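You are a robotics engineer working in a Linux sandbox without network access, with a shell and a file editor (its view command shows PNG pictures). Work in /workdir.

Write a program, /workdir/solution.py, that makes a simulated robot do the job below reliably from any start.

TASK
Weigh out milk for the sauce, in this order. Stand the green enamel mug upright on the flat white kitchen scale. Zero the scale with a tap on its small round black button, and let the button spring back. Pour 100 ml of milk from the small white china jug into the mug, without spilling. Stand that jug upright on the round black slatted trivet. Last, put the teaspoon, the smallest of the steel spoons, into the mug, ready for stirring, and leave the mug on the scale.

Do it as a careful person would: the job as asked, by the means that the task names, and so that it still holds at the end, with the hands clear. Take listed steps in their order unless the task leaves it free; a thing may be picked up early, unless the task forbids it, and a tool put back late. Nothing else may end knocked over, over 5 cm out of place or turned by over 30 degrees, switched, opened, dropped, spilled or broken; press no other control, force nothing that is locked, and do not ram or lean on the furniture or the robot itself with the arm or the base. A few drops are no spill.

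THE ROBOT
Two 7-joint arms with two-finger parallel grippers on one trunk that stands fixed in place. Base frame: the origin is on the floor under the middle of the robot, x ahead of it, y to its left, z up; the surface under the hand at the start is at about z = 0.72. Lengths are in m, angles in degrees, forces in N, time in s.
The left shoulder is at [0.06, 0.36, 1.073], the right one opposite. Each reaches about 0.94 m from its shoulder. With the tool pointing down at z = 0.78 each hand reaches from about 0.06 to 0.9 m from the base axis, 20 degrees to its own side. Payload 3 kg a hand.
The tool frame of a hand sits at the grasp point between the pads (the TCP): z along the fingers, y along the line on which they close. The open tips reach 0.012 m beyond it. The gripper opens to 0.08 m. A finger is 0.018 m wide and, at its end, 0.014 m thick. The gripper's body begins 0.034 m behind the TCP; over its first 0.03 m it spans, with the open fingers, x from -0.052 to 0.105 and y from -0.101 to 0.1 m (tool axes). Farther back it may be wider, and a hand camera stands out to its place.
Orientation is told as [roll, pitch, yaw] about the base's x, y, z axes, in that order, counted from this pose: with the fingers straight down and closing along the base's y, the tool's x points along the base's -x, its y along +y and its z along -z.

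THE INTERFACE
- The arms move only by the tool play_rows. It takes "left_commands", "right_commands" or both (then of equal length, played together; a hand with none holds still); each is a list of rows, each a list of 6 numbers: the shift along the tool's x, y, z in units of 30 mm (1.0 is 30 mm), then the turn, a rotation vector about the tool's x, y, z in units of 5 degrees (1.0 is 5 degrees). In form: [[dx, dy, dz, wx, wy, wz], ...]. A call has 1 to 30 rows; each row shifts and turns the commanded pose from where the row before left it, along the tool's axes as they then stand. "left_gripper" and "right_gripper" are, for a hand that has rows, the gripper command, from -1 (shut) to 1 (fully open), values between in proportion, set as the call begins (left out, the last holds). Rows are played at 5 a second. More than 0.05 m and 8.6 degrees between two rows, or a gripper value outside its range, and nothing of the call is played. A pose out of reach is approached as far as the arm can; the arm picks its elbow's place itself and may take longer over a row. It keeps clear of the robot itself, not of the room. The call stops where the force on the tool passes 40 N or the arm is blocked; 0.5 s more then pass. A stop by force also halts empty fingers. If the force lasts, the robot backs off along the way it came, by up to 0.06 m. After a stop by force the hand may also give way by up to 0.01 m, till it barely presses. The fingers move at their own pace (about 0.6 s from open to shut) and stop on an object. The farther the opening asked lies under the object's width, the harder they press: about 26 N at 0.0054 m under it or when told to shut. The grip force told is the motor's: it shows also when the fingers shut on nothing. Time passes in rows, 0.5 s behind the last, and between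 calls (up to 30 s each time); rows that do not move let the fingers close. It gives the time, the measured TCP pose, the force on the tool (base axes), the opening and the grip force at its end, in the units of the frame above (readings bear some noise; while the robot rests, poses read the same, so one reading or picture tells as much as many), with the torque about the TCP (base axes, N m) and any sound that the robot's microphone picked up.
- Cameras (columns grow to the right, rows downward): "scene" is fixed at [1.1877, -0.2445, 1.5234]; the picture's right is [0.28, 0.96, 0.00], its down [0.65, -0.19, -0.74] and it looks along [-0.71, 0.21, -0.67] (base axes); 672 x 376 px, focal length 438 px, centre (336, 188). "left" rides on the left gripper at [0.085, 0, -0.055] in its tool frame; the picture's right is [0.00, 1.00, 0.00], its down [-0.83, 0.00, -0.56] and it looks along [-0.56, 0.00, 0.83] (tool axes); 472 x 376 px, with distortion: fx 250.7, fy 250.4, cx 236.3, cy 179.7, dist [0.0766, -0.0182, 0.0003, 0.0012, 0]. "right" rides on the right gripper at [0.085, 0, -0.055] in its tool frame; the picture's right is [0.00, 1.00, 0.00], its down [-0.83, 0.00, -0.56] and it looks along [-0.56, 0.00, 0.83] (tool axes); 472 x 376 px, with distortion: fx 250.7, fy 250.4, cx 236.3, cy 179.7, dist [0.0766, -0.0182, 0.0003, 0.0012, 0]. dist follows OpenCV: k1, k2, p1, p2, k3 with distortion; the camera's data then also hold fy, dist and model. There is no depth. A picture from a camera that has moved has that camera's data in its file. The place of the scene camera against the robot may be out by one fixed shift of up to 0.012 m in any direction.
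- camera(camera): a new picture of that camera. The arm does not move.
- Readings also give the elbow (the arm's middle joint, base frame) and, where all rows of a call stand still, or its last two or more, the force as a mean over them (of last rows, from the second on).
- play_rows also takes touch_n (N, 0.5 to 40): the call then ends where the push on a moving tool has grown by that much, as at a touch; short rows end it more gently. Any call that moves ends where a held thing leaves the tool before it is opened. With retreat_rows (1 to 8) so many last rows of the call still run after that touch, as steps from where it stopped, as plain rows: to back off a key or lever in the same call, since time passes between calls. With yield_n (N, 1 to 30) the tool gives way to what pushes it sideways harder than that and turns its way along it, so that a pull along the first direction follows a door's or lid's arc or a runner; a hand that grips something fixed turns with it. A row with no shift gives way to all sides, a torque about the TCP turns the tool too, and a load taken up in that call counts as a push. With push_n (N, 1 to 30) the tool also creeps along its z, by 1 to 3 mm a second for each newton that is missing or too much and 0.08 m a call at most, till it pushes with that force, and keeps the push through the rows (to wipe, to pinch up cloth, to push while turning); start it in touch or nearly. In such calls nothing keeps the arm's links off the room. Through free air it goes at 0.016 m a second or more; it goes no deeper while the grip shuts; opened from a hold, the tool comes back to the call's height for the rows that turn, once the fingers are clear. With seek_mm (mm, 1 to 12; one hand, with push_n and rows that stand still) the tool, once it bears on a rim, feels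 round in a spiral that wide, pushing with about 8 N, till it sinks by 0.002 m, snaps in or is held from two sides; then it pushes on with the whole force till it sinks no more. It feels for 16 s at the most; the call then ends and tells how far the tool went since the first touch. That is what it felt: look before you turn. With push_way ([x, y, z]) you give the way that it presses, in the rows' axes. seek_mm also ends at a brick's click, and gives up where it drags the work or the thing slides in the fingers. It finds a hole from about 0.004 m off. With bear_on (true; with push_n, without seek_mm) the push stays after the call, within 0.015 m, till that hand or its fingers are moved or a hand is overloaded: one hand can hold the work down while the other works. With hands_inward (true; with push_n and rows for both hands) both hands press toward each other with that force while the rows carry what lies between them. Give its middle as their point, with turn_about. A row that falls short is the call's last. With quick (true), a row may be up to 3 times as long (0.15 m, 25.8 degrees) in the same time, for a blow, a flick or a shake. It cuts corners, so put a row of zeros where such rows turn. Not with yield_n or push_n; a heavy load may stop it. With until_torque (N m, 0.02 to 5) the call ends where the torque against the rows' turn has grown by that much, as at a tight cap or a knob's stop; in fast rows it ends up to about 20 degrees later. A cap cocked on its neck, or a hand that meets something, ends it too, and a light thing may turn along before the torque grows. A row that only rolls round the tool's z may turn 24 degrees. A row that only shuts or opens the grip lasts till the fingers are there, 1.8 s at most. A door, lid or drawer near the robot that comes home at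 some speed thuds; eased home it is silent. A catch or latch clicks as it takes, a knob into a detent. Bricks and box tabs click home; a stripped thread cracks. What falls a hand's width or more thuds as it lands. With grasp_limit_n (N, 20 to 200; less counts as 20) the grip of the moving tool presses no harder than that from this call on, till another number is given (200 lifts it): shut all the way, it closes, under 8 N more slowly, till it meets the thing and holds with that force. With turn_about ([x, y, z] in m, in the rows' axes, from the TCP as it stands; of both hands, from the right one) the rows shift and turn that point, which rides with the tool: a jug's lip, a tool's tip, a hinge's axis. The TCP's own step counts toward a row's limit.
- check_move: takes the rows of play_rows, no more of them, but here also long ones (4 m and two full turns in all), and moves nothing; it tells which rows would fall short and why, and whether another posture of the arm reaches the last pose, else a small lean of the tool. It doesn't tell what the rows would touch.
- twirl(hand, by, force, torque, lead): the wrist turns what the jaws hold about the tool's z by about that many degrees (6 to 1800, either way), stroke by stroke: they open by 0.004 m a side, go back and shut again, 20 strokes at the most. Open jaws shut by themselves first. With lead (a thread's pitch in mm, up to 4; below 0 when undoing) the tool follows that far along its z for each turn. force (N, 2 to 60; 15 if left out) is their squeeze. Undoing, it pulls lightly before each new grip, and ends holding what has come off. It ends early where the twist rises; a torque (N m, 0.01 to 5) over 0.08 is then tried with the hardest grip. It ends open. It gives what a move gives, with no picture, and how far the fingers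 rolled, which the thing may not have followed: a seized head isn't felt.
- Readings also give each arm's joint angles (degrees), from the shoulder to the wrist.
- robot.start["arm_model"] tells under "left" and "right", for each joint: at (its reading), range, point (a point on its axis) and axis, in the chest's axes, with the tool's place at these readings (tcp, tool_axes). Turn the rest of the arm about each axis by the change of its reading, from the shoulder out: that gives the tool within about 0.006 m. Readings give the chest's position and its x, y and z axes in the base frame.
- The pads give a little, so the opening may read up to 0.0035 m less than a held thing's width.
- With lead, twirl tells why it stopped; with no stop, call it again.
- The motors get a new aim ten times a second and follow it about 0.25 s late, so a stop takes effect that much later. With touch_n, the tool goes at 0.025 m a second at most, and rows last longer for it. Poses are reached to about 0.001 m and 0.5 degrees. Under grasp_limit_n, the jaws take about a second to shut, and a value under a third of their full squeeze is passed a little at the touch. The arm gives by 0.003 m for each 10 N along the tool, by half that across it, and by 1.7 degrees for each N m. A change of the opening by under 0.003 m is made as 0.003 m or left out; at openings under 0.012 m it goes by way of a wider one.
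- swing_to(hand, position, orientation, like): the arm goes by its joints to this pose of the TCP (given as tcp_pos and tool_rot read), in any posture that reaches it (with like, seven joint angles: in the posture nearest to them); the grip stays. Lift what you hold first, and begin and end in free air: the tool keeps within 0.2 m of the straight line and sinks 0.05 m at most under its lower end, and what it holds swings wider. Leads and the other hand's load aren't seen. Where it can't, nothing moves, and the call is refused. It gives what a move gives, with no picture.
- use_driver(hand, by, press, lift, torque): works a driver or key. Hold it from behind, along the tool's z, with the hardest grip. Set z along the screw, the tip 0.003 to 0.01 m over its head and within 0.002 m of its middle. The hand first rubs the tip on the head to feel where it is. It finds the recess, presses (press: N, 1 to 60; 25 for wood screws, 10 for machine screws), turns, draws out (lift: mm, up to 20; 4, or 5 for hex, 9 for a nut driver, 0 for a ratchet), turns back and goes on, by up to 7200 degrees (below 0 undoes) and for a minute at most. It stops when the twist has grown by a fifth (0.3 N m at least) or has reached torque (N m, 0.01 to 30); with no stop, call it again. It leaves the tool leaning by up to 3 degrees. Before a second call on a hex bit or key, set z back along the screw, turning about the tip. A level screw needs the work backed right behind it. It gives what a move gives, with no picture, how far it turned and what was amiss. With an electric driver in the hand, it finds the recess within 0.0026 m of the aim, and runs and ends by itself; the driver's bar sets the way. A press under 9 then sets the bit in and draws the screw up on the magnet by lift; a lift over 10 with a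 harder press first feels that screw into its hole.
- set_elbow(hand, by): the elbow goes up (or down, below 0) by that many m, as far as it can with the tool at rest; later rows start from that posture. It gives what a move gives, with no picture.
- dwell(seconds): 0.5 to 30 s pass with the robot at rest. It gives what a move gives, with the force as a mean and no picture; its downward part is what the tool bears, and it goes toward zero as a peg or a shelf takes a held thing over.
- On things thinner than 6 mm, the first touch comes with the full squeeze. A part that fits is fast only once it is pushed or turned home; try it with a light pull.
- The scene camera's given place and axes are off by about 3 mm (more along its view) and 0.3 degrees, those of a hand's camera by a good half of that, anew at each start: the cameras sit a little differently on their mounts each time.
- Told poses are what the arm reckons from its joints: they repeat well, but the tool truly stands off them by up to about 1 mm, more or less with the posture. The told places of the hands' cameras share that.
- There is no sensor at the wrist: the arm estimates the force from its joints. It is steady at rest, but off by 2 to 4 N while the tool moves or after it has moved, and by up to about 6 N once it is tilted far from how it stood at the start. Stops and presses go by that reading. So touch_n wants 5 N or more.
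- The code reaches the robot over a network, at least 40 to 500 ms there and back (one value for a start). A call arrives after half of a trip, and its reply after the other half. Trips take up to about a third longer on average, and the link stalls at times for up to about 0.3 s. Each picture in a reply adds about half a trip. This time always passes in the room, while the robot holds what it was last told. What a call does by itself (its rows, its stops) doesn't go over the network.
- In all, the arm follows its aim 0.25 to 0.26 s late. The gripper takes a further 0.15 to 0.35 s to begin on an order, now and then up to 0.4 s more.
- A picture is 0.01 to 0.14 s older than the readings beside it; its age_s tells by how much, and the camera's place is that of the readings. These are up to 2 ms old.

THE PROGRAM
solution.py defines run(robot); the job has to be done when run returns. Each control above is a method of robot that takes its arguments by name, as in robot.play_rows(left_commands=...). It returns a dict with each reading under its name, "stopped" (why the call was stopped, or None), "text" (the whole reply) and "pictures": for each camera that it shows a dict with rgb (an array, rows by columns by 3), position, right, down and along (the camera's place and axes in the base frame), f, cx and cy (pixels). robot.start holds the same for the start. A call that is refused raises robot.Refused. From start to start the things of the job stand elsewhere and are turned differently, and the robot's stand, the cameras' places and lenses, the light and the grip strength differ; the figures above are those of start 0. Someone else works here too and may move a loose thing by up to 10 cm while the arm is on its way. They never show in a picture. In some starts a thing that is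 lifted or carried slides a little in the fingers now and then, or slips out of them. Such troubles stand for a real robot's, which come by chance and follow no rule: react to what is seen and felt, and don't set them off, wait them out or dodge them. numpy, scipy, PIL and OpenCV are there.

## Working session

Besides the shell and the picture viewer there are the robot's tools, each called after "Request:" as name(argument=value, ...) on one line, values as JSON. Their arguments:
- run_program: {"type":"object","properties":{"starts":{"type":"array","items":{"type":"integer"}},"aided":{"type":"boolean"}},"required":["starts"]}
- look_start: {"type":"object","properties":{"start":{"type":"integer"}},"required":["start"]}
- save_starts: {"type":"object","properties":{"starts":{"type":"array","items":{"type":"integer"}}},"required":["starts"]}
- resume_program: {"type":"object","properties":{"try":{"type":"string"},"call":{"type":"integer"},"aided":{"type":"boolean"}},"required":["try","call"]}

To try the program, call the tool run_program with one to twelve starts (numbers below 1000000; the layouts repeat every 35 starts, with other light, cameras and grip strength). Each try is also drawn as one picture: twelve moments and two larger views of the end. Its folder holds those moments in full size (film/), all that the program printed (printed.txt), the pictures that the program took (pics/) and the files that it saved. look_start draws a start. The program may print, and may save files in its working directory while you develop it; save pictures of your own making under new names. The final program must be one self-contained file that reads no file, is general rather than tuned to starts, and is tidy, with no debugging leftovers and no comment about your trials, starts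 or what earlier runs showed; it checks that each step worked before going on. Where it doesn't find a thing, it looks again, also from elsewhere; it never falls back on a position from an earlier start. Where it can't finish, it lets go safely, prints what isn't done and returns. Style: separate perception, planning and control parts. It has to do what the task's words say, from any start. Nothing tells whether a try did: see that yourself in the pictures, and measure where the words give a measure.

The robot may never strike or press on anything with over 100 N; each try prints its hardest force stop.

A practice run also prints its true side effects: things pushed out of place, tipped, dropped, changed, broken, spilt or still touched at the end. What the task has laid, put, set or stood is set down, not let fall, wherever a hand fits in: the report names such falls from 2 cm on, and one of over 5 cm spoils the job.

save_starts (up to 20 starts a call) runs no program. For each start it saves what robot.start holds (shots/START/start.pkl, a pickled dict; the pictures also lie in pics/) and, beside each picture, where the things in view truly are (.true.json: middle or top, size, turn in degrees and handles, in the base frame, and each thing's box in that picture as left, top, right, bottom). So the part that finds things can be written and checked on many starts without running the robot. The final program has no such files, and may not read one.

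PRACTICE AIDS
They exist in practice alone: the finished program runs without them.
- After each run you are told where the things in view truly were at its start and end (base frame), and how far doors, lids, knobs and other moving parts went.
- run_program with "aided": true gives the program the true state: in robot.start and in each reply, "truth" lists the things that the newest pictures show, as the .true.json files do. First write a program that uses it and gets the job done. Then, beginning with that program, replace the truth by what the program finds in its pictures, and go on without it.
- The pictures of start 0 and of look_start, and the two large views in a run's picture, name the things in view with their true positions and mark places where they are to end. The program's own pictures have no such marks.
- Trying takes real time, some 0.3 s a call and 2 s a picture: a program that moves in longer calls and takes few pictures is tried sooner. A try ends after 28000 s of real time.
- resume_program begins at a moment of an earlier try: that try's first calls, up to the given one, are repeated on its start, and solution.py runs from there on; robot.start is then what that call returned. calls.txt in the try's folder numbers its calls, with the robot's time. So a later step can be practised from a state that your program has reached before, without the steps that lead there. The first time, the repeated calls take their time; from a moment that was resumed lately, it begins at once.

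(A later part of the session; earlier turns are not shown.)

```bash
cd /workdir; cat src/c_plan.py
```

```text
# ======================================================================================
# Planning
# ======================================================================================

TRAVEL_HEIGHT = 1.0  # free moves of an empty hand begin and end this high
HOVER = 0.10  # the height over its aim from which a hand takes a close look
CLUTTER_TOP = TABLE + 0.105  # the arm's links stay above this
# Spheres (x, y, z, radius) that enclose a hand and its wrist.
HAND_SPHERES = np.array(
    [(0, y, z, 0.036) for y in (-0.085, -0.043, 0, 0.043, 0.085) for z in (0.055, 0.092)]
    + [(0.035, 0, 0.062, 0.032), (-0.087, 0, 0.06, 0.028), (-0.05, 0, 0.08, 0.016),
       (0, 0.048, 0.008, 0.024), (0, -0.048, 0.008, 0.024), (0, 0, 0.14, 0.06), (0, 0, 0.215, 0.056)])
LINK_RADII = np.array([0.06, 0.055, 0.055, 0.08, 0.065, 0.065, 0.08, 0.07])
ARM_RADII = np.r_[HAND_SPHERES[:, 3], LINK_RADII]

Option = namedtuple("Option", "cost path choice")  # a path of hand poses and what it stands for
Plan = namedtuple("Plan", "cost side path joints choice")
Grip = namedtuple("Grip", "cost hand opening widths")  # hand pose in the thing's frame; widths that mean a hold
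Goal = namedtuple("Goal", "cost poses")  # the thing's poses from its arrival on


class Arm:
    """Kinematics of one arm, for many postures (rows of joint angles in radians) at once."""

    def __init__(self, model, chest, chest_axes):
        self.rest = np.radians(model["at"])
        self.low, self.high = np.radians(model["range"]).T
        self.points = np.array(model["point"]) @ chest_axes + chest
        self.spins = np.array(model["axis"]) @ chest_axes
        self.spins /= np.linalg.norm(self.spins, axis=1, keepdims=True)
        self.tcp = np.array(model["tcp"]) @ chest_axes + chest
        self.hand_axes = (np.array(model["tool_axes"]) @ chest_axes).T @ TOOL_AXES
        self.cross = np.array([np.cross(np.eye(3), spin) for spin in self.spins])
        self.shoulder = self.points[1]
        self.outward = np.sign(self.shoulder[1])

    def frames(self, joints):
        """TCP, hand axes, and each joint's point and axis."""
        turn, shift = np.tile(np.eye(3), (len(joints), 1, 1)), np.zeros((len(joints), 3))
        points, spins = np.empty((2, len(joints), 7, 3))
        for i, cross in enumerate(self.cross):
            points[:, i], spins[:, i] = turn @ self.points[i] + shift, turn @ self.spins[i]
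            angle = (joints[:, i] - self.rest[i])[:, None, None]
            turn = turn @ (np.eye(3) + np.sin(angle) * cross + (1 - np.cos(angle)) * (cross @ cross))
            shift = points[:, i] - turn @ self.points[i]
        return turn @ self.tcp + shift, turn @ self.hand_axes, points, spins

    def solve(self, joints, poses, rounds, damping):
        """Move each posture toward its pose by the least joint motion; also give the error left."""
        target = axes(poses)
        for _ in range(rounds):
            tcp, hand, points, spins = self.frames(joints)
            twist = Rotation.from_matrix(target @ hand.transpose(0, 2, 1)).as_rotvec()
            error = np.hstack([poses[:, :3] - tcp, 0.3 * twist])
            jacobian = np.concatenate([np.cross(spins, tcp[:, None] - points), 0.3 * spins], 2)
            gram = jacobian.transpose(0, 2, 1) @ jacobian + damping ** 2 * np.eye(6)
            step = (jacobian @ np.linalg.solve(gram, error[..., None]))[..., 0]
            step *= 0.4 / np.maximum(np.abs(step).max(1, keepdims=True), 0.4)
            joints = np.clip(joints + step, self.low, self.high)
        return joints, np.abs(error).max(1)

    def postures(self, poses):
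        """Distinct postures that reach the poses, and the index of the pose that each reaches."""
        seeds = np.radians([(-swivel * 0.8, 20, swivel, 110, forearm, 40, wrist) for swivel, forearm, wrist
                            in product((0, -35, 35, -75, 75), (0, -110, 110), (-140, -45, 50))])
        owner = np.repeat(np.arange(len(poses)), len(seeds))
        joints = np.tile(seeds, (len(poses), 1))
        joints[:, 0] += self.spins[0, 2] * np.radians(bearing((poses[owner, :3] - self.shoulder).T))
        joints, error = self.solve(joints, poses[owner], 20, 0.02)
        joints, owner = joints[error < 1e-3], owner[error < 1e-3]
        keep = np.unique(np.c_[owner, np.round(joints[:, ::2] / 0.5)], axis=0, return_index=True)[1]
        return joints[keep], owner[keep]

    def spheres(self, joints):
        """Centres of the spheres that enclose hand and arm, in the order of ARM_RADII."""
        tcp, hand, points, spins = self.frames(joints)
        elbow, wrist, across = points[:, 3], points[:, 4], 0.07 * spins[:, 5]
        links = [wrist, wrist + across, wrist - across]
        links += [wrist + share * (elbow - wrist) for share in (0.25, 0.5, 0.75, 1)]
        links.append((elbow + self.shoulder) / 2)
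        return np.hstack([tcp[:, None] + HAND_SPHERES[:, :3] @ hand.transpose(0, 2, 1), np.stack(links, 1)])

    def entry(self, pose):
        """Where a path to the pose begins: high above it, at an easy distance from the shoulder."""
        distance = flat_distance(pose, self.shoulder)
        outward = (np.clip(distance, 0.38, 0.74) - distance) * heading(bearing(pose[:3] - self.shoulder))
        return at_height(pose, max(pose[2], TRAVEL_HEIGHT)) + np.r_[outward, 0, 0, 0]

    def stretch(self, poses):
        """Least distance from the shoulder to the wrist with the hand at these poses."""
        up = axes(poses)[..., 2]
        gap = self.shoulder - poses[..., :3] - 0.207 * up
        along = (gap * up).sum(-1)
        return np.hypot(along, np.linalg.norm(gap - along[..., None] * up, axis=-1) - 0.088)

    def strain(self, joints, others):
        """Cost of postures: joint limits, a straight elbow, and nearness to room and other arm."""
        def excess(value, free, span):
            return np.maximum(0, (value - free) / span) ** 2

        centres = self.spheres(joints)
        links, elbow = centres[:, -len(LINK_RADII):], centres[:, -2]
        slack = np.degrees(np.minimum(joints - self.low, self.high - joints).min(1))
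        gap = (np.linalg.norm(centres[:, 4::2, None] - others, axis=3)
               - ARM_RADII[4::2, None] - ARM_RADII).min((1, 2))
        side = elbow[:, 1] * self.outward
        return (excess(-slack, -18, 5) + excess(-np.degrees(joints[:, 3]), -55, 8)
                + excess(-(links[..., 2] - LINK_RADII).min(1), -CLUTTER_TOP - 0.02, 0.007)
                + excess(-gap, -0.04, 0.012) + excess(side, 0.52, 0.035)
                + excess(-side - np.maximum(elbow[:, 0], 0), -0.26, 0.03)
                + 0.3 * excess(np.abs(side - abs(self.shoulder[1])), 0, 0.2)
                + excess(-elbow[:, 2], -self.shoulder[2] - 0.06, 0.04))


def leg_steps(paths, step=0.05, turn=12.0):
    change = np.abs(np.diff(paths, axis=-2))
    steps = np.maximum(np.linalg.norm(change[..., :3], axis=-1) / step, change[..., 3:].max(-1) / turn)
    return np.maximum(1, np.ceil(steps.reshape(-1, steps.shape[-1]).max(0))).astype(int)


class Planner:
    """Chooses grips, paths and postures for the two arms."""

    MAX_STRETCH = 0.7155
    MAX_STRAIN = 9.0

    def __init__(self, start):
        chest, chest_axes = np.array(start["chest position"]), np.array(start["chest axes"])
        self.arms = {side: Arm(start["arm_model"][side], chest, chest_axes) for side in SIDES}
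        self.shoulders = [arm.shoulder for arm in self.arms.values()]
        self.parks = {side: self.rank(side, [Option(0, np.array([self.park_pose(side)] * 2), None)],
                                      np.full((len(ARM_RADII), 3), 9.0))[0] for side in SIDES}

    def park_pose(self, side):
        outward = self.arms[side].outward
        return make_pose((0.36, 0.45 * outward, 1.13), roll=-20 * outward, pitch=14)

    def parked_other(self, side):
        other = other_side(side)
        return self.arms[other].spheres(self.parks[other].joints[:1])[0]

    def rank(self, side, options, others=None, joints=None, limit=40):
        """The options that the arm can follow, best first, each with its postures on the way.

        With joints the paths go on from that posture; otherwise the first posture is chosen too.
        """
        arm = self.arms[side]
        others = self.parked_other(side) if others is None else others
        if not options:
            return []
        paths = np.array([option.path for option in options])
        stretch = arm.stretch(paths[:, 1:]).max(1)
        costs = np.array([option.cost for option in options])
        order = np.argsort(costs + 150 * np.maximum(0, stretch - 0.70))
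        order = order[stretch[order] < self.MAX_STRETCH]
        for first in range(0, min(len(order), 8 * limit), limit):
            batch = order[first:first + limit]
            if joints is None:
                start, owner = arm.postures(paths[batch, 0])
            else:
                start, owner = np.tile(joints, (len(batch), 1)), np.arange(len(batch))
            owner, strain, tracks = self._follow(arm, start, batch[owner], paths, others, joints is None)
            plans = {}
            for i in np.argsort(costs[owner] + strain):
                option = options[owner[i]]
                plans.setdefault(owner[i], Plan(option.cost + strain[i], side, option.path, tracks[i], option.choice))
            if plans:
                return list(plans.values())
        return []

    def _follow(self, arm, joints, owner, paths, others, free_start):
        """Track the paths as the robot does and keep the postures that get through."""
        if not len(owner):
            return owner, np.zeros(0), None
        worst = arm.strain(joints, others)
        allowed = np.full(len(owner), self.MAX_STRAIN) if free_start else np.maximum(self.MAX_STRAIN, worst + 2)
        tracks = joints[:, None]
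        for leg, steps in enumerate(leg_steps(paths[np.unique(owner)])):
            for share in np.arange(1, steps + 1) / steps:
                poses = paths[owner, leg] * (1 - share) + paths[owner, leg + 1] * share
                joints, error = arm.solve(joints, poses, 3, 0.005)
                worst = np.maximum(worst, arm.strain(joints, others))
                keep = (error < 0.002) & (worst < allowed)
                joints, owner, worst, allowed, tracks = (a[keep] for a in (joints, owner, worst, allowed, tracks))
                if not len(owner):
                    return owner, worst, None
            tracks = np.hstack([tracks, joints[:, None]])
        return owner, worst, tracks

    def can_swing(self, side, start, end, others):
        """Whether the straight way between two postures stays high and clear of the other arm."""
        arm = self.arms[side]
        centres = arm.spheres(np.linspace(start, end, 15))
        gaps = np.linalg.norm(centres[:, :, None] - others, axis=3) - ARM_RADII[:, None] - ARM_RADII
        lowest = (centres[..., 2] - ARM_RADII).min(1)
        return (gaps.min() > 0.01 and lowest.min() > min(CLUTTER_TOP + 0.08, lowest[[0, -1]].min() - 0.01)
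                and (np.abs(centres[..., 1]) + ARM_RADII).max() < 0.76)

    def hauls(self, kind, thing, grips, goals, relief):
        """Plans, for either arm, for taking a thing from where it lies to one of the goals."""
        plans, grasps = [], [compose(thing, grip.hand) for grip in grips]
        for side, arm in self.arms.items():
            approaches = [Option(grip.cost, np.array([arm.entry(grasp), raised(grasp, HOVER), grasp]), grip)
                          for grip, grasp in zip(grips, grasps)]
            options = []
            for approach in self.rank(side, approaches, limit=80)[:12 if kind == "mug" else 5]:
                grip = approach.choice
                options += [Option(grip.cost + cost, unwrapped([*approach.path, *path]), grip)
                            for goal in goals(side, grip.hand)
                            for cost, path in carry_paths(kind, thing, grip.hand, goal, relief)]
            plans += self.rank(side, options)
        return sorted(plans, key=lambda plan: plan.cost)

    def stopovers(self, onward, thing, relief):
        """Goals on the bare table from which the onward plans exist, each at the cost of those."""
        def remoteness(spot):
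            return flat_distance(spot, thing) + 3 * max(flat_distance(spot, arm.shoulder) for arm in self.arms.values())

        spots, goals = [], []
        for spot in sorted(relief.free_spots(0.085), key=remoteness):
            if len(spots) < 4 and len(goals) < 8 and all(flat_distance(spot, other) > 0.1 for other in spots):
                spots.append(spot)
                for yaw in range(0, 360, 60):
                    goals += [standing_goal(spot, yaw, plan.cost) for plan in onward(make_pose(spot, yaw=yaw))[:1]]
        return goals

    def deliver(self, side, kind, hand, hold, joints, goals, relief):
        """Plans for taking a thing that is in the hand to one of the goals."""
        thing = compose(hand, invert(hold))
        options = [Option(cost, unwrapped([hand] + path), goal)
                   for goal in goals for cost, path in carry_paths(kind, thing, hold, goal, relief)]
        return self.rank(side, options, joints=joints)

    def look(self, side, target, turns, distance=0.24):
        """Plans for a view of the target from above."""
        toward = bearing(target - self.arms[side].shoulder)
        options = []
        for turn, slant in product(turns, (10, 22, 34, 46)):
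            pose = view_pose(target, toward + turn, slant, distance)
            pose = at_height(pose, max(pose[2], CLUTTER_TOP + 0.06))
            options.append(Option(abs(turn) / 80 + slant / 30, np.array([self.arms[side].entry(pose), pose]), None))
        return self.rank(side, options)

    def watch(self, pour, scale, mug):
        """Plans for the other hand to see the display, unhidden, all through a pour."""
        side, pourer = other_side(pour.side), self.arms[pour.side]
        tracks = pourer.spheres(pour.joints[-len(POUR_TILTS) - 1:])
        blockers = np.vstack([tracks.reshape(-1, 3), to_world(mug, [(0, 0, 0.02), (0, 0, 0.06), (0.055, 0, 0.045)])])
        radii = np.r_[np.tile(ARM_RADII, len(tracks)), 0.047, 0.049, 0.027]
        display = to_world(scale, SCALE_DISPLAY)
        corners = to_world(scale, SCALE_DISPLAY + np.array(list(product((-1, 1), (-1, 1), (0,)))) * [*DISPLAY_HALF, 0])
        options = []
        for around, slant, distance in product(range(0, 360, 15), (20, 30, 40, 50, 58), (0.17, 0.21, 0.25, 0.30)):
            back = heading(around) * np.sin(np.radians(slant)) + UP * np.cos(np.radians(slant))
            rays = (display + distance * back - corners)[:, None]
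            offsets = blockers - corners[:, None]
            nearest = np.clip((offsets * rays).sum(2) / (rays ** 2).sum(2), 0, 1)[..., None] * rays
            view_gap = (np.linalg.norm(offsets - nearest, axis=2) - radii).min()
            if view_gap < 0.004:
                continue
            for spin, aside in product(range(0, 360, 45), (0, 20)):
                pose = view_pose(display, around + 180, slant, distance, spin, aside)
                centres = to_world(pose, HAND_SPHERES[:, :3])
                gap = (np.linalg.norm(centres[:, None] - blockers, axis=2) - radii - HAND_SPHERES[:, 3:]).min()
                if gap > 0.03 and (centres[:, 2] - HAND_SPHERES[:, 3]).min() > CLUTTER_TOP and tilt_of(pose) < 72:
                    away = pose + np.r_[0.07 * heading(bearing(pose[:3] - mug[:3])) + 0.07 * UP, 0, 0, 0]
                    cost = (12 * distance / np.cos(np.radians(slant)) + 40 * max(0, 0.06 - gap)
                            + 60 * max(0, 0.015 - view_gap) + tilt_of(pose) / 60)
                    options.append(Option(cost, np.array([self.arms[side].entry(away), away, pose]), None))
        arm = self.arms[side]
        return [plan for plan in self.rank(side, options, tracks[0])
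                if (np.linalg.norm(arm.spheres(plan.joints[-1:])[0][:, None] - blockers, axis=2)
                    - radii - ARM_RADII[:, None]).min() > 0.02]

    def tap(self, side, scale, relief):
        """Plans for pressing the scale's button with the shut fingertips."""
        button = to_world(scale, SCALE_BUTTON)
        toward = bearing(button - self.arms[side].shoulder)
        options = []
        for yaw, pitch, roll in product(range(-180, 180, 10), (-14, 0, 14, 28), (-18, -11, 0, 11, 18)):
            pose = make_pose((0, 0, 0), roll, pitch, yaw)
            tip = np.array([0.006 * np.sign(pitch), -0.008 * np.sign(roll), -FINGER_REACH])
            pose[:3] = button - axes(pose) @ tip
            gap = relief.gap(to_world(raised(pose, -0.003), HAND_BODY))
            cost = (abs(wrap(yaw - toward)) / 120 + abs(pitch) / 20 + abs(roll) / 20
                    + 150 * max(0, 0.012 - gap) + 400 * max(0, -gap))
            options.append(Option(cost, np.array([self.arms[side].entry(pose), pose]), None))
        return self.rank(side, options)


def other_side(side):
    return SIDES[1 - SIDES.index(side)]


def view_pose(target, yaw, slant, distance, spin=0, aside=0):
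    """Hand pose whose camera sees the target along a line slanted from the vertical toward yaw.

    The camera is spun about that line, and tipped so that the target shows aside of the fingers.
    """
    line = axes(make_pose((0, 0, 0), pitch=-slant, yaw=yaw))
    hand = line @ axes(make_pose((0, 0, 0), pitch=CAMERA_SLANT - aside, yaw=spin))
    return pose_from(target + distance * line[:, 2] - hand @ CAMERA_PLACE, hand)


def carry_paths(kind, thing, hold, goal, relief):
    """Hand paths that lift a thing over what is in the way to a goal, turning it either way round."""
    arrival = goal.poses[0]
    floor = relief.highest(thing, arrival, 0.11 if kind == "spoon" else 0.085) + 0.02
    shortest = wrap(arrival[5] - thing[5])
    ending = [compose(pose, hold) for pose in goal.poses]
    for turn in (shortest, shortest - 360 * np.sign(shortest)):
        if abs(turn) < 335:
            way = []
            for share in (0, 0.5, 1):
                pose = make_pose(thing[:3] + share * (arrival[:3] - thing[:3]), 0, share * arrival[4], thing[5] + share * turn)
                way.append(compose(raised(pose, max(0, floor - to_world(pose, SOLIDS[kind])[:, 2].min())), hold))
            yield goal.cost + abs(turn) / 150, way + ending


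def crowding(relief, hand, opening, fingers=True):
    """Cost of a hand pose for coming near the things around it."""
    points = np.vstack([HAND_BODY, finger_points(opening)]) if fingers else HAND_BODY
    gap = relief.gap(to_world(hand, points))
    return 100 * max(0, 0.008 - gap) + 400 * max(0, -gap)


def mug_grips(mug, relief):
    """Pinches of the mug's wall from above, away from the handle."""
    grips = []
    for around, quarter, pitch in product(range(60, 301, 30), (-90, 90), (0, -20, 20)):
        hand = make_pose((MUG_WALL - 0.001) * heading(around) + (MUG_HEIGHT - 0.016) * UP, 0, pitch, around + quarter)
        cost = abs(pitch) / 15 + (quarter < 0) * 0.01 + crowding(relief, compose(mug, hand), 0.04)
        grips.append(Grip(cost, hand, 0.04, (0.0015, 0.009)))
    return grips


def jug_grips(jug, relief):
    """The neck from above, with the camera over the handle; the jug hangs under this grip."""
    return [Grip(0, make_pose((0, 0, 0.0865)), FULL_OPENING, (0.057, 0.0625))]


def spoon_grips(spoon, relief, places=(-0.046,), leans=(0, 10, 20, 30)):
    """Pinches across the spoon at the given places, with the fingertips just off the table."""
    grips = []
    for x, lean, facing, roll in product(places, leans, (0, 180), (0, -8, 8)):
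        width = 2 * np.interp(x, *SPOON_PROFILE.T[:2])
        hand = make_pose((x - FINGER_REACH * np.sin(np.radians(lean)), 0, 0), roll, -lean * np.cos(np.radians(facing)), facing)
        hand[2] = 0.0005 - to_world(hand, finger_points(width))[:, 2].min()
        cost = (abs(lean - 15) / 25 + abs(roll) / 4 + 20 * abs(x - places[0]) + 0.8 * (facing == 0)
                + crowding(relief, compose(spoon, hand), width + 0.022, False))
        grips.append(Grip(cost, hand, width + 0.022, (max(0.001, width - 0.006), width + 0.004)))
    return grips


def any_spoon_grips(spoon, relief):
    return spoon_grips(spoon, relief, (-0.02, -0.046, 0.0, 0.046), (-20, -10, 0, 10, 20, 30))


# The grips that serve the job, and those that will do for shifting a thing on the table.
GRIPS = {"mug": (mug_grips, mug_grips), "jug": (jug_grips, jug_grips), "spoon": (spoon_grips, any_spoon_grips)}


def standing_goal(position, yaw, cost=0.0):
    return Goal(cost, [make_pose(position + 0.025 * UP, yaw=yaw), make_pose(position, yaw=yaw)])


def mug_goals(scale, shoulders):
    """On the pan within reach of a pour, with the handle away from the button and from the jug's side."""
    place = to_world(scale, SCALE_PAN - [0.008, 0, 0])
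    shoulder = min(shoulders, key=lambda point: flat_distance(point, place))
    place += np.clip(flat_distance(shoulder, place) - 0.79, 0, 0.022) * heading(bearing(shoulder - place))
    return [standing_goal(place, scale[5] + turn, abs(turn - 120) / 60) for turn in (105, 120, 135)]


def trivet_goals(trivet):
    return [standing_goal(trivet[:3] + TRIVET_HEIGHT * UP, yaw) for yaw in range(0, 360, 20)]


POUR_TILTS = (22, 30, 38, 46, 56, 66, 76)
MAX_TILT = 82


def pour_pose(mug, yaw, tilt, hold):
    """The jug's pose with its lip over the mug, as low as jug and hand can go without touching."""
    pose = make_pose((0, 0, 0), pitch=tilt, yaw=yaw)
    lip = mug[:3] - np.interp(tilt, (22, 40), (0.002, 0.017)) * heading(yaw)
    pose[:3] = lip - axes(pose) @ JUG_LIP
    points = to_world(pose, np.vstack([SOLIDS["jug"], to_world(hold, np.vstack([HAND_BODY, finger_points(0.06)]))]))
    outside = np.maximum(0, flat_distance(points.T, mug) - MUG_RIM - 0.005)
    return raised(pose, (mug[2] + MUG_HEIGHT + 0.011 - 2 * outside - points[:, 2]).max())


def pour_goals(mug, hold, shoulder):
    """Pours in the direction of the shoulder, which keeps the wrist within reach."""
    home = bearing(shoulder - mug[:3])
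    goals = []
    for aside in range(-60, 61, 12):
        yaw = home + aside
        if abs(wrap(yaw + 180 - mug[5])) > 45:
            inward = np.clip(flat_distance(mug, shoulder) - 0.77, 0, 0.1) * heading(home)
            ready = make_pose(mug[:3] + inward + (MUG_HEIGHT + 0.022) * UP, yaw=yaw)
            goals.append(Goal((aside / 40) ** 2, [ready] + [pour_pose(mug, yaw, t, hold) for t in POUR_TILTS]))
    return goals


def spoon_goals(mug, hold):
    """Bowl down at the mug's bottom, handle slanting up over the opposite side of the rim."""
    goals = []
    hand = to_world(hold, np.vstack([HAND_BODY, finger_points(0.024)]))
    for slope in (56, 62, 68, 74):
        pose = make_pose((0, 0, 0), pitch=slope)
        points = to_world(pose, SOLIDS["spoon"])
        sunk = points[points[:, 2] < points[:, 2].min() + MUG_HEIGHT]
        room = np.sqrt((MUG_WALL - 0.007) ** 2 - sunk[:, 1] ** 2)
        pose[:3] = (room - sunk[:, 0]).min(), 0, MUG_FLOOR + 0.002 - points[:, 2].min()
        around = to_world(pose, hand)
        gap = np.hypot(np.hypot(around[:, 0], around[:, 1]) - MUG_WALL, np.maximum(0, around[:, 2] - MUG_HEIGHT)).min()
        if gap > 0.009:
            inside = (slope - 56) / 12 + 100 * max(0, 0.015 - gap)
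            for yaw in range(0, 360, 20):
                rest = compose(make_pose(mug[:3], yaw=yaw), pose)
                above = rest + np.r_[-0.022 * heading(yaw) + (MUG_HEIGHT + 0.012) * UP, 0, 0, 0]
                goals.append(Goal(inside, [above, rest]))
    return goals[:36]
```

```bash
cd /workdir; cat src/d2_work.py src/d3_job.py
```

```text
Load = namedtuple("Load", "side kind grip hold")  # hold: the hand's pose in the thing's frame, as last seen
GENTLE = 0.04  # m/s at which things are lifted and lowered


class Worker:
    """Looks for things, takes them, carries them and sets them down, checking each move."""

    # Poses of the left hand, mirrored for the right one, from which the table is searched.
    STATIONS = [(0.45, 0.14, 1.06, 6, 22, 0), (0.56, 0.28, 1.02, 0, 30, 0), (0.42, 0.46, 1.02, 0, 38, 0),
                (0.38, 0.16, 1.02, 0, 40, -30)]
    EASY = 5.0  # a haul that costs more is weighed against one with a stopover

    def __init__(self, robot):
        self.rig, self.planner, self.scene = Rig(robot), Planner(robot.start), Scene()
        self.things = self.scene.things
        self.load = None
        self.first_views = [self._view_of(side, robot.start["pictures"][side]) for side in SIDES]

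    # Looking

    def _view_of(self, side, picture):
        return View(picture, self.rig.pose(side), self.rig.width(side))

    def view(self, side):
        """A new view from a hand, less what the load hides."""
        view = self._view_of(side, self.rig.picture(side))
        if self.load:
            view.hide({self.load.kind: self._carried()})
        return view

    def survey(self):
        """Look the table over, from more and more places, till nothing is missing."""
        views, self.first_views = self.first_views, []
        for side in SIDES:
            self.park(side)
        views += [self.view(side) for side in SIDES]
        for station in self.STATIONS:
            for side, arm in self.planner.arms.items():
                self.rig.move(side, np.multiply(station, [1, arm.outward, 1, arm.outward, 1, arm.outward]))
                views.append(self.view(side))
                self.rig.move(side, self.planner.park_pose(side))
            self.scene.find_missing(views)
            if not self.scene.missing:
                return
        raise Unfinished("cannot find the " + " or the ".join(self.scene.missing))

    def confirm(self, kind, view, expected=None):
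        """Make sure that a thing is where it was thought to be, and refine its pose."""
        expected = self.things[kind] if expected is None else expected
        if not self.scene.track(kind, view):
            self.scene.missing.append(kind)
            raise Setback(f"the {kind} is not in view")
        if not near(self.things[kind], expected, 0.014, 14):
            raise Setback(f"the {kind} is not where it was")

    def views_of(self, target):
        """Go to one view of the target after another."""
        side = min(SIDES, key=lambda side: flat_distance(target, self.planner.arms[side].shoulder))
        for turns in ((0, -25, 25), (45, 70), (-45, -70)):
            plans = self.planner.look(side, target, turns)
            if plans:
                self.rig.move(side, self.enter(plans).path[-1], opening=FULL_OPENING)
                yield self.view(side)

    # Moving an empty hand

    def _spheres(self, side):
        return self.planner.arms[side].spheres(self.rig.joints(side)[None])[0]

    def _rise(self, side):
        pose = self.rig.aims[side]
        if pose[2] < TRAVEL_HEIGHT - 0.01:
            self.rig.move(side, at_height(pose, min(pose[2] + HOVER, TRAVEL_HEIGHT)), self.planner.arms[side].entry(pose))

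    def _swing(self, plan, checked=True):
        side, joints = plan.side, plan.joints[0]
        if checked and not self.planner.can_swing(side, self.rig.joints(side), joints, self._spheres(other_side(side))):
            return False
        return self.rig.swing(side, plan.path[0], joints)

    def park(self, side):
        park = self.planner.parks[side]
        if np.abs(self.rig.joints(side) - park.joints[0]).max() > 0.15:
            self._rise(side)
            if not self._swing(park):
                self.rig.move(side, at_height(self.rig.aims[side], park.path[0][2]))
                if not self._swing(park, checked=False):
                    self.rig.move(side, at_height(self.rig.aims[side], park.path[0][2]), park.path[0])

    def enter(self, plans):
        """Swing to the start of the first plan that can be reached, and give that plan."""
        for plan in plans[:8]:
            if not self.load:
                self.park(other_side(plan.side))
            self._rise(plan.side)
            if self._swing(plan):
                return plan
            self.park(plan.side)
            if self._swing(plan):
                return plan
        raise Unfinished("it is out of the arms' reach")

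    # Handling things

    def bring(self, kind, goals, suits=lambda plan: True):
        """Bring a thing to the start of one of its goals, by way of a stopover if need be; give the plan."""
        relief = self.scene.relief(without=kind)
        proper_grips, any_grips = GRIPS[kind]

        def onward(thing):
            return self.planner.hauls(kind, thing, proper_grips(thing, relief), goals, relief)

        def fitting(plan):
            return self.holds_well() and suits(plan)

        if self.load:
            plan = self._carry(goals, fitting)
            if plan:
                return plan
            self.set_aside(self.planner.stopovers(onward, self._carried(), relief))
        thing = self.things[kind]
        plans = onward(thing)
        if not plans or plans[0].cost > self.EASY:
            stops = self.planner.stopovers(onward, thing, relief)
            detours = self.planner.hauls(kind, thing, any_grips(thing, relief), lambda *_: stops, relief)
            if detours and (not plans or detours[0].cost + 2 < plans[0].cost):
                self._pick(kind, detours)
                self.set_aside(stops)
                plans = onward(self.things[kind])
        self._pick(kind, plans)
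        plan = self._carry(goals, fitting)
        if not plan:
            raise Setback(f"the {kind} has to be taken anew")
        return plan

    def _pick(self, kind, plans):
        plan = self.enter(plans)
        side, grip, planned = plan.side, plan.choice, self.things[kind]
        for height, speed in ((HOVER, 0.2), (0.035, 0.1)):
            above = raised(compose(self.things[kind], grip.hand), height)
            arrived = self.rig.move(side, above, speed=speed, opening=grip.opening)
            self.confirm(kind, self.view(side), planned)
            if not arrived:
                raise Setback(f"the hand did not get to the {kind}")
        grasp = compose(self.things[kind], grip.hand)
        self.rig.move(side, grasp, speed=0.025, touch_n=8)
        if not (near(self.rig.pose(side), grasp, 0.004, 3)
                and grip.widths[0] <= self.rig.set_opening(side, 0) <= grip.widths[1]):
            self._let_go(side, grip.opening)
            raise Setback(f"the fingers missed the {kind}")
        self.load = Load(side, kind, grip, grip.hand)
        self.move_load(raised(grasp, 0.014))

    def _carried(self):
        return compose(self.rig.pose(self.load.side), invert(self.load.hold))

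    def move_load(self, *poses, speed=GENTLE, spin=35):
        """Move the hand with its load, make sure that the load came along, and see how it sits now."""
        side, kind, grip, hold = self.load
        arrived = self.rig.move(side, *poses, speed=speed, spin=spin)
        if not arrived:
            self.rig.wait(1.0)
        view = self._view_of(side, self.rig.picture(side))
        self.things[kind] = self._carried()
        if self.rig.width(side) < 0.6 * grip.widths[0]:
            self.release(at_height(make_pose(self.things[kind][:3], yaw=self.things[kind][5]), TABLE), grip.opening)
            if not self.scene.track(kind, self.view(side)):
                self.scene.missing.append(kind)
            raise Setback(f"the {kind} slipped out")
        sighting = fit_hold(kind, view, self.rig.pose(side), hold)
        if sighting.score > Scene.LIKELY[kind]:
            self.load = self.load._replace(hold=sighting.pose)
        if not arrived:
            raise Setback(f"the {kind} did not get through")

    def holds_well(self):
        return near(self.load.hold, self.load.grip.hand, 0.009, 7 if self.load.kind == "jug" else 20)

    def _carry(self, goals, suits=lambda plan: True):
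        """Carry the load to the start of a goal, planning anew whenever it slides; give the plan, if any."""
        for _ in range(6):
            side, kind, _, hold = self.load
            plans = self.planner.deliver(side, kind, self.rig.aims[side], hold, self.rig.joints(side),
                                         goals(side, hold), self.scene.relief(without=kind))
            plan = next(filter(suits, plans), None)
            if not plan:
                break
            for pose in plan.path[1:len(plan.path) - len(plan.choice.poses) + 1]:
                level = flat_distance(pose, self.rig.aims[side]) > 0.05
                self.move_load(pose, speed=2 * GENTLE if level else GENTLE)
                if not near(self.load.hold, hold, 0.002, 2):
                    break
            else:
                return plan
        return None

    def set_aside(self, stops=()):
        """Stand the load on the bare table: at one of the stops, or else at any free spot."""
        side, kind, _, _ = self.load
        here = self._carried()
        spots = sorted(self.scene.relief(without=kind).free_spots(0.07), key=lambda spot: flat_distance(spot, here))
        anywhere = [standing_goal(spot, here[5] + turn, 10 * flat_distance(spot, here))
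                    for spot, turn in product(spots[:20], (0, -45, 45))]
        plan = self._carry(lambda *_: stops) or self._carry(lambda *_: anywhere)
        if not plan:
            self.move_load(self.planner.arms[side].entry(self.rig.aims[side]))
            plan = self._carry(lambda *_: anywhere)
        if not plan:
            raise Unfinished(f"there is no place for the {kind}")
        self.set_down(plan.choice.poses[-1])

    def over_base(self, plan, base):
        """The load's pose at its goal, after a last look at the thing that it goes on or into."""
        before = self.things[base]
        self.confirm(base, self.view(plan.side))
        return plan.choice.poses[-1] + np.r_[self.things[base][:3] - before[:3], 0, 0, 0]

    def set_down(self, rest):
        """Lower the load till it stands, let go, and see that it stands there."""
        side, kind, grip, hold = self.load
        self.rig.move(side, compose(raised(rest, 0.012), hold), speed=0.025, touch_n=8)
        self.rig.move(side, compose(raised(rest, -0.003 if kind == "spoon" else -0.009), hold), speed=0.008, touch_n=6)
        self.release(rest, grip.opening)
        view = self.view(side)
        self.confirm(kind, view)
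        self.scene.carver.add(view, self.things)

    def release(self, rest, opening):
        side, kind, _, _ = self.load
        self.load, self.things[kind] = None, rest
        self._let_go(side, opening)

    def _let_go(self, side, opening):
        self.rig.set_opening(side, opening)
        clear = compose(self.rig.aims[side], make_pose(0.035 * UP))
        self.rig.move(side, clear, raised(clear, HOVER - 0.035), speed=0.08)


class Job:
    """The steps of the job, each checked before the next begins."""

    ATTEMPTS = 8
    GRAMS_PER_DEGREE = 5.5  # the most that a degree of tilt lets out
    RUN_ON = 2.0  # s for which milk goes on running at a steady tilt
    CUT_OFF = 0.8  # s from a picture till tilting back has stopped the flow

    def __init__(self, robot):
        self.worker, self.display = Worker(robot), Display()
        self.rig, self.planner, self.scene = self.worker.rig, self.worker.planner, self.worker.scene
        self.things = self.scene.things
        self.tap_force = 7.0
        self.milk = 0
        self.steps = {"stand the mug on the scale": self.stand_mug, "zero the scale": self.zero_scale,
                      "pour 100 ml of milk": self.pour_milk, "stand the jug on the trivet": self.stand_jug,
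                      "put the teaspoon into the mug": self.put_spoon}

    def do(self):
        for name, step in list(self.steps.items()):
            self._persist(step)
            del self.steps[name]
            print("Done:", name)

    def _persist(self, step):
        for _ in range(self.ATTEMPTS):
            try:
                if self.scene.missing:
                    if self.worker.load:
                        self.worker.set_aside()
                    self.worker.survey()
                return step()
            except Setback as setback:
                print(f"Trying again: {setback}.")
        raise Unfinished("it went wrong too often")

    def clear_hands(self):
        """Set down whatever is still held and take both hands away."""
        for _ in range(3):
            if self.worker.load:
                with suppress(Setback, Unfinished):
                    self.worker.set_aside()
        if self.worker.load:
            side, _, grip, _ = self.worker.load
            self.rig.move(side, at_height(self.rig.aims[side], TABLE), speed=0.025, touch_n=8)
            self.worker.release(None, grip.opening)
        for side in SIDES:
            self.worker.park(side)

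    def _weigh(self):
        """Read the scale from above, where the mug is seen to stand on it."""
        for view in self.worker.views_of(to_world(self.things["scale"], SCALE_DISPLAY)):
            self.worker.confirm("scale", view)
            self.scene.carver.add(view, self.things)
            grams = self.display.read(view, self.things["scale"])
            if grams is not None:
                return grams
        raise Unfinished("the scale's display cannot be read")

    def stand_mug(self):
        if self.worker.load or not self.scene.carries("scale", self.things["mug"]):
            plan = self.worker.bring("mug", lambda *_: mug_goals(self.things["scale"], self.planner.shoulders))
            self.worker.set_down(self.worker.over_base(plan, "scale"))
        if self._weigh() < 20:
            raise Setback("the scale does not bear the mug")

    def zero_scale(self):
        relief, planned = self.scene.relief(), self.things["scale"]
        plan = self.worker.enter(sorted((plan for side in SIDES for plan in self.planner.tap(side, planned, relief)),
                                        key=lambda plan: plan.cost))
        side, touch = plan.side, compose(invert(planned), plan.path[-1])
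        self.rig.move(side, raised(plan.path[-1], HOVER), opening=0)
        self.worker.confirm("scale", self.worker.view(side))
        if self.rig.move(side, raised(compose(self.things["scale"], touch), 0.007), speed=0.07):
            self.rig.tap(side, 0.018, self.tap_force)
        self.rig.move(side, raised(self.rig.aims[side], HOVER - 0.01), speed=0.1)
        if abs(self._weigh()) > 1:
            self.tap_force = min(self.tap_force + 4, 24)
            raise Setback("the scale does not show zero")

    def pour_milk(self):
        def goals(side, hold):
            arm = self.planner.arms[side]
            far = arm.stretch(make_pose(self.things["trivet"][:3] + 0.15 * UP)) > Planner.MAX_STRETCH
            return [goal._replace(cost=goal.cost + 3 * far) for goal in pour_goals(self.things["mug"], hold, arm.shoulder)]

        def watches(plan):
            return self.planner.watch(plan, self.things["scale"], self.things["mug"])

        pour = self.worker.bring("jug", goals, suits=watches)
        posts, observer = watches(pour), other_side(pour.side)
        while posts and self.milk < MILK_GRAMS - 3:
            if not self.worker.holds_well():
                raise Setback("the jug has slid in the fingers")
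            post = self.worker.enter(posts)
            posts = [plan for plan in posts if np.linalg.norm(plan.path[-1][:3] - post.path[-1][:3]) > 0.04]
            try:
                self.rig.move(observer, *post.path[1:], speed=0.12, opening=FULL_OPENING)
                self._pour_watched(pour, observer)
            finally:
                self.rig.move(observer, *post.path[1::-1], speed=0.12)
                self.worker.park(observer)
        if self.milk < MILK_GRAMS - 3:
            raise Setback("the pour could not be watched to its end")

    def _pour_watched(self, pour, observer):
        """Pour till the scale shows enough or can no longer be read, and right the jug."""
        ready = pour.choice.poses[0]
        if self._read_milk(observer) is None:
            return
        tilt = 0.0
        try:
            for _ in range(3):
                for tilt in self._tilts(observer, max(tilt, POUR_TILTS[0])):
                    self._tilt_jug(ready[5], tilt, 12)
                    if not self.worker.holds_well():
                        return
                tilt = max(tilt - 10, POUR_TILTS[0])
                self._tilt_jug(ready[5], tilt, 30)
                self.rig.wait(1.5)
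                if self._read_milk(observer) is None or self.milk >= MILK_GRAMS - 3:
                    return
        finally:
            if self.worker.load:
                self._tilt_jug(ready[5], POUR_TILTS[0], 20)
                self.worker.move_load(compose(ready, self.worker.load.hold), spin=20)

    def _tilts(self, observer, tilt):
        """The tilts to go through, in steps that shrink as the scale nears the mark."""
        readings = [(self.rig.time(), self.milk)]
        while tilt <= MAX_TILT:
            yield tilt
            if self._read_milk(observer) is None and self._read_milk(observer) is None:
                return
            readings.append((self.rig.time(), self.milk))
            seconds, grams = np.subtract(readings[-1], readings[-2])
            rate = max(0.0, grams / seconds)
            if self.milk + rate * self.CUT_OFF >= MILK_GRAMS - 1.5:
                return
            step = 0.7 * (MILK_GRAMS - self.milk - rate * self.RUN_ON) / self.GRAMS_PER_DEGREE
            tilt += np.clip(step, 0.5 if rate == 0 else 0, 3)
        raise Unfinished("the jug has run dry")

    def _tilt_jug(self, yaw, tilt, spin):
        side, _, _, hold = self.worker.load
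        now = compose(self.rig.aims[side], invert(hold))[4]
        tilts = [step for step in POUR_TILTS if min(now, tilt) + 3 < step < max(now, tilt) - 3][::1 if tilt > now else -1]
        path = [compose(pour_pose(self.things["mug"], yaw, step, hold), hold) for step in tilts + [tilt]]
        self.worker.move_load(*path, speed=0.06, spin=spin)

    def _read_milk(self, observer):
        """Update the weight of the milk from a believable reading and give it; else None."""
        grams = self.display.read(self.worker.view(observer), self.things["scale"])
        if grams is not None and -3 <= grams - self.milk <= 45:
            self.milk = grams
            return grams
        return None

    def stand_jug(self):
        if self.worker.load or not self.scene.carries("trivet", self.things["jug"]):
            plan = self.worker.bring("jug", lambda *_: trivet_goals(self.things["trivet"]))
            self.worker.set_down(self.worker.over_base(plan, "trivet"))

    def put_spoon(self):
        plan = self.worker.bring("spoon", lambda side, hold: spoon_goals(self.things["mug"], hold))
        rest = self.worker.over_base(plan, "mug")
        self.rig.move(plan.side, compose(rest, self.worker.load.hold), speed=0.025, touch_n=6)
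        self.worker.release(rest, 0.024)
        if self._weigh() < self.milk + 5:
            self.scene.missing.append("spoon")
            raise Setback("the scale does not bear the spoon")


def run(robot):
    job = Job(robot)
    try:
        job.do()
    except (Unfinished, robot.Refused) as reason:
        print(f"Stopped: {reason}. Not done: {'; '.join(job.steps)}.")
    finally:
        job.clear_hands()
```

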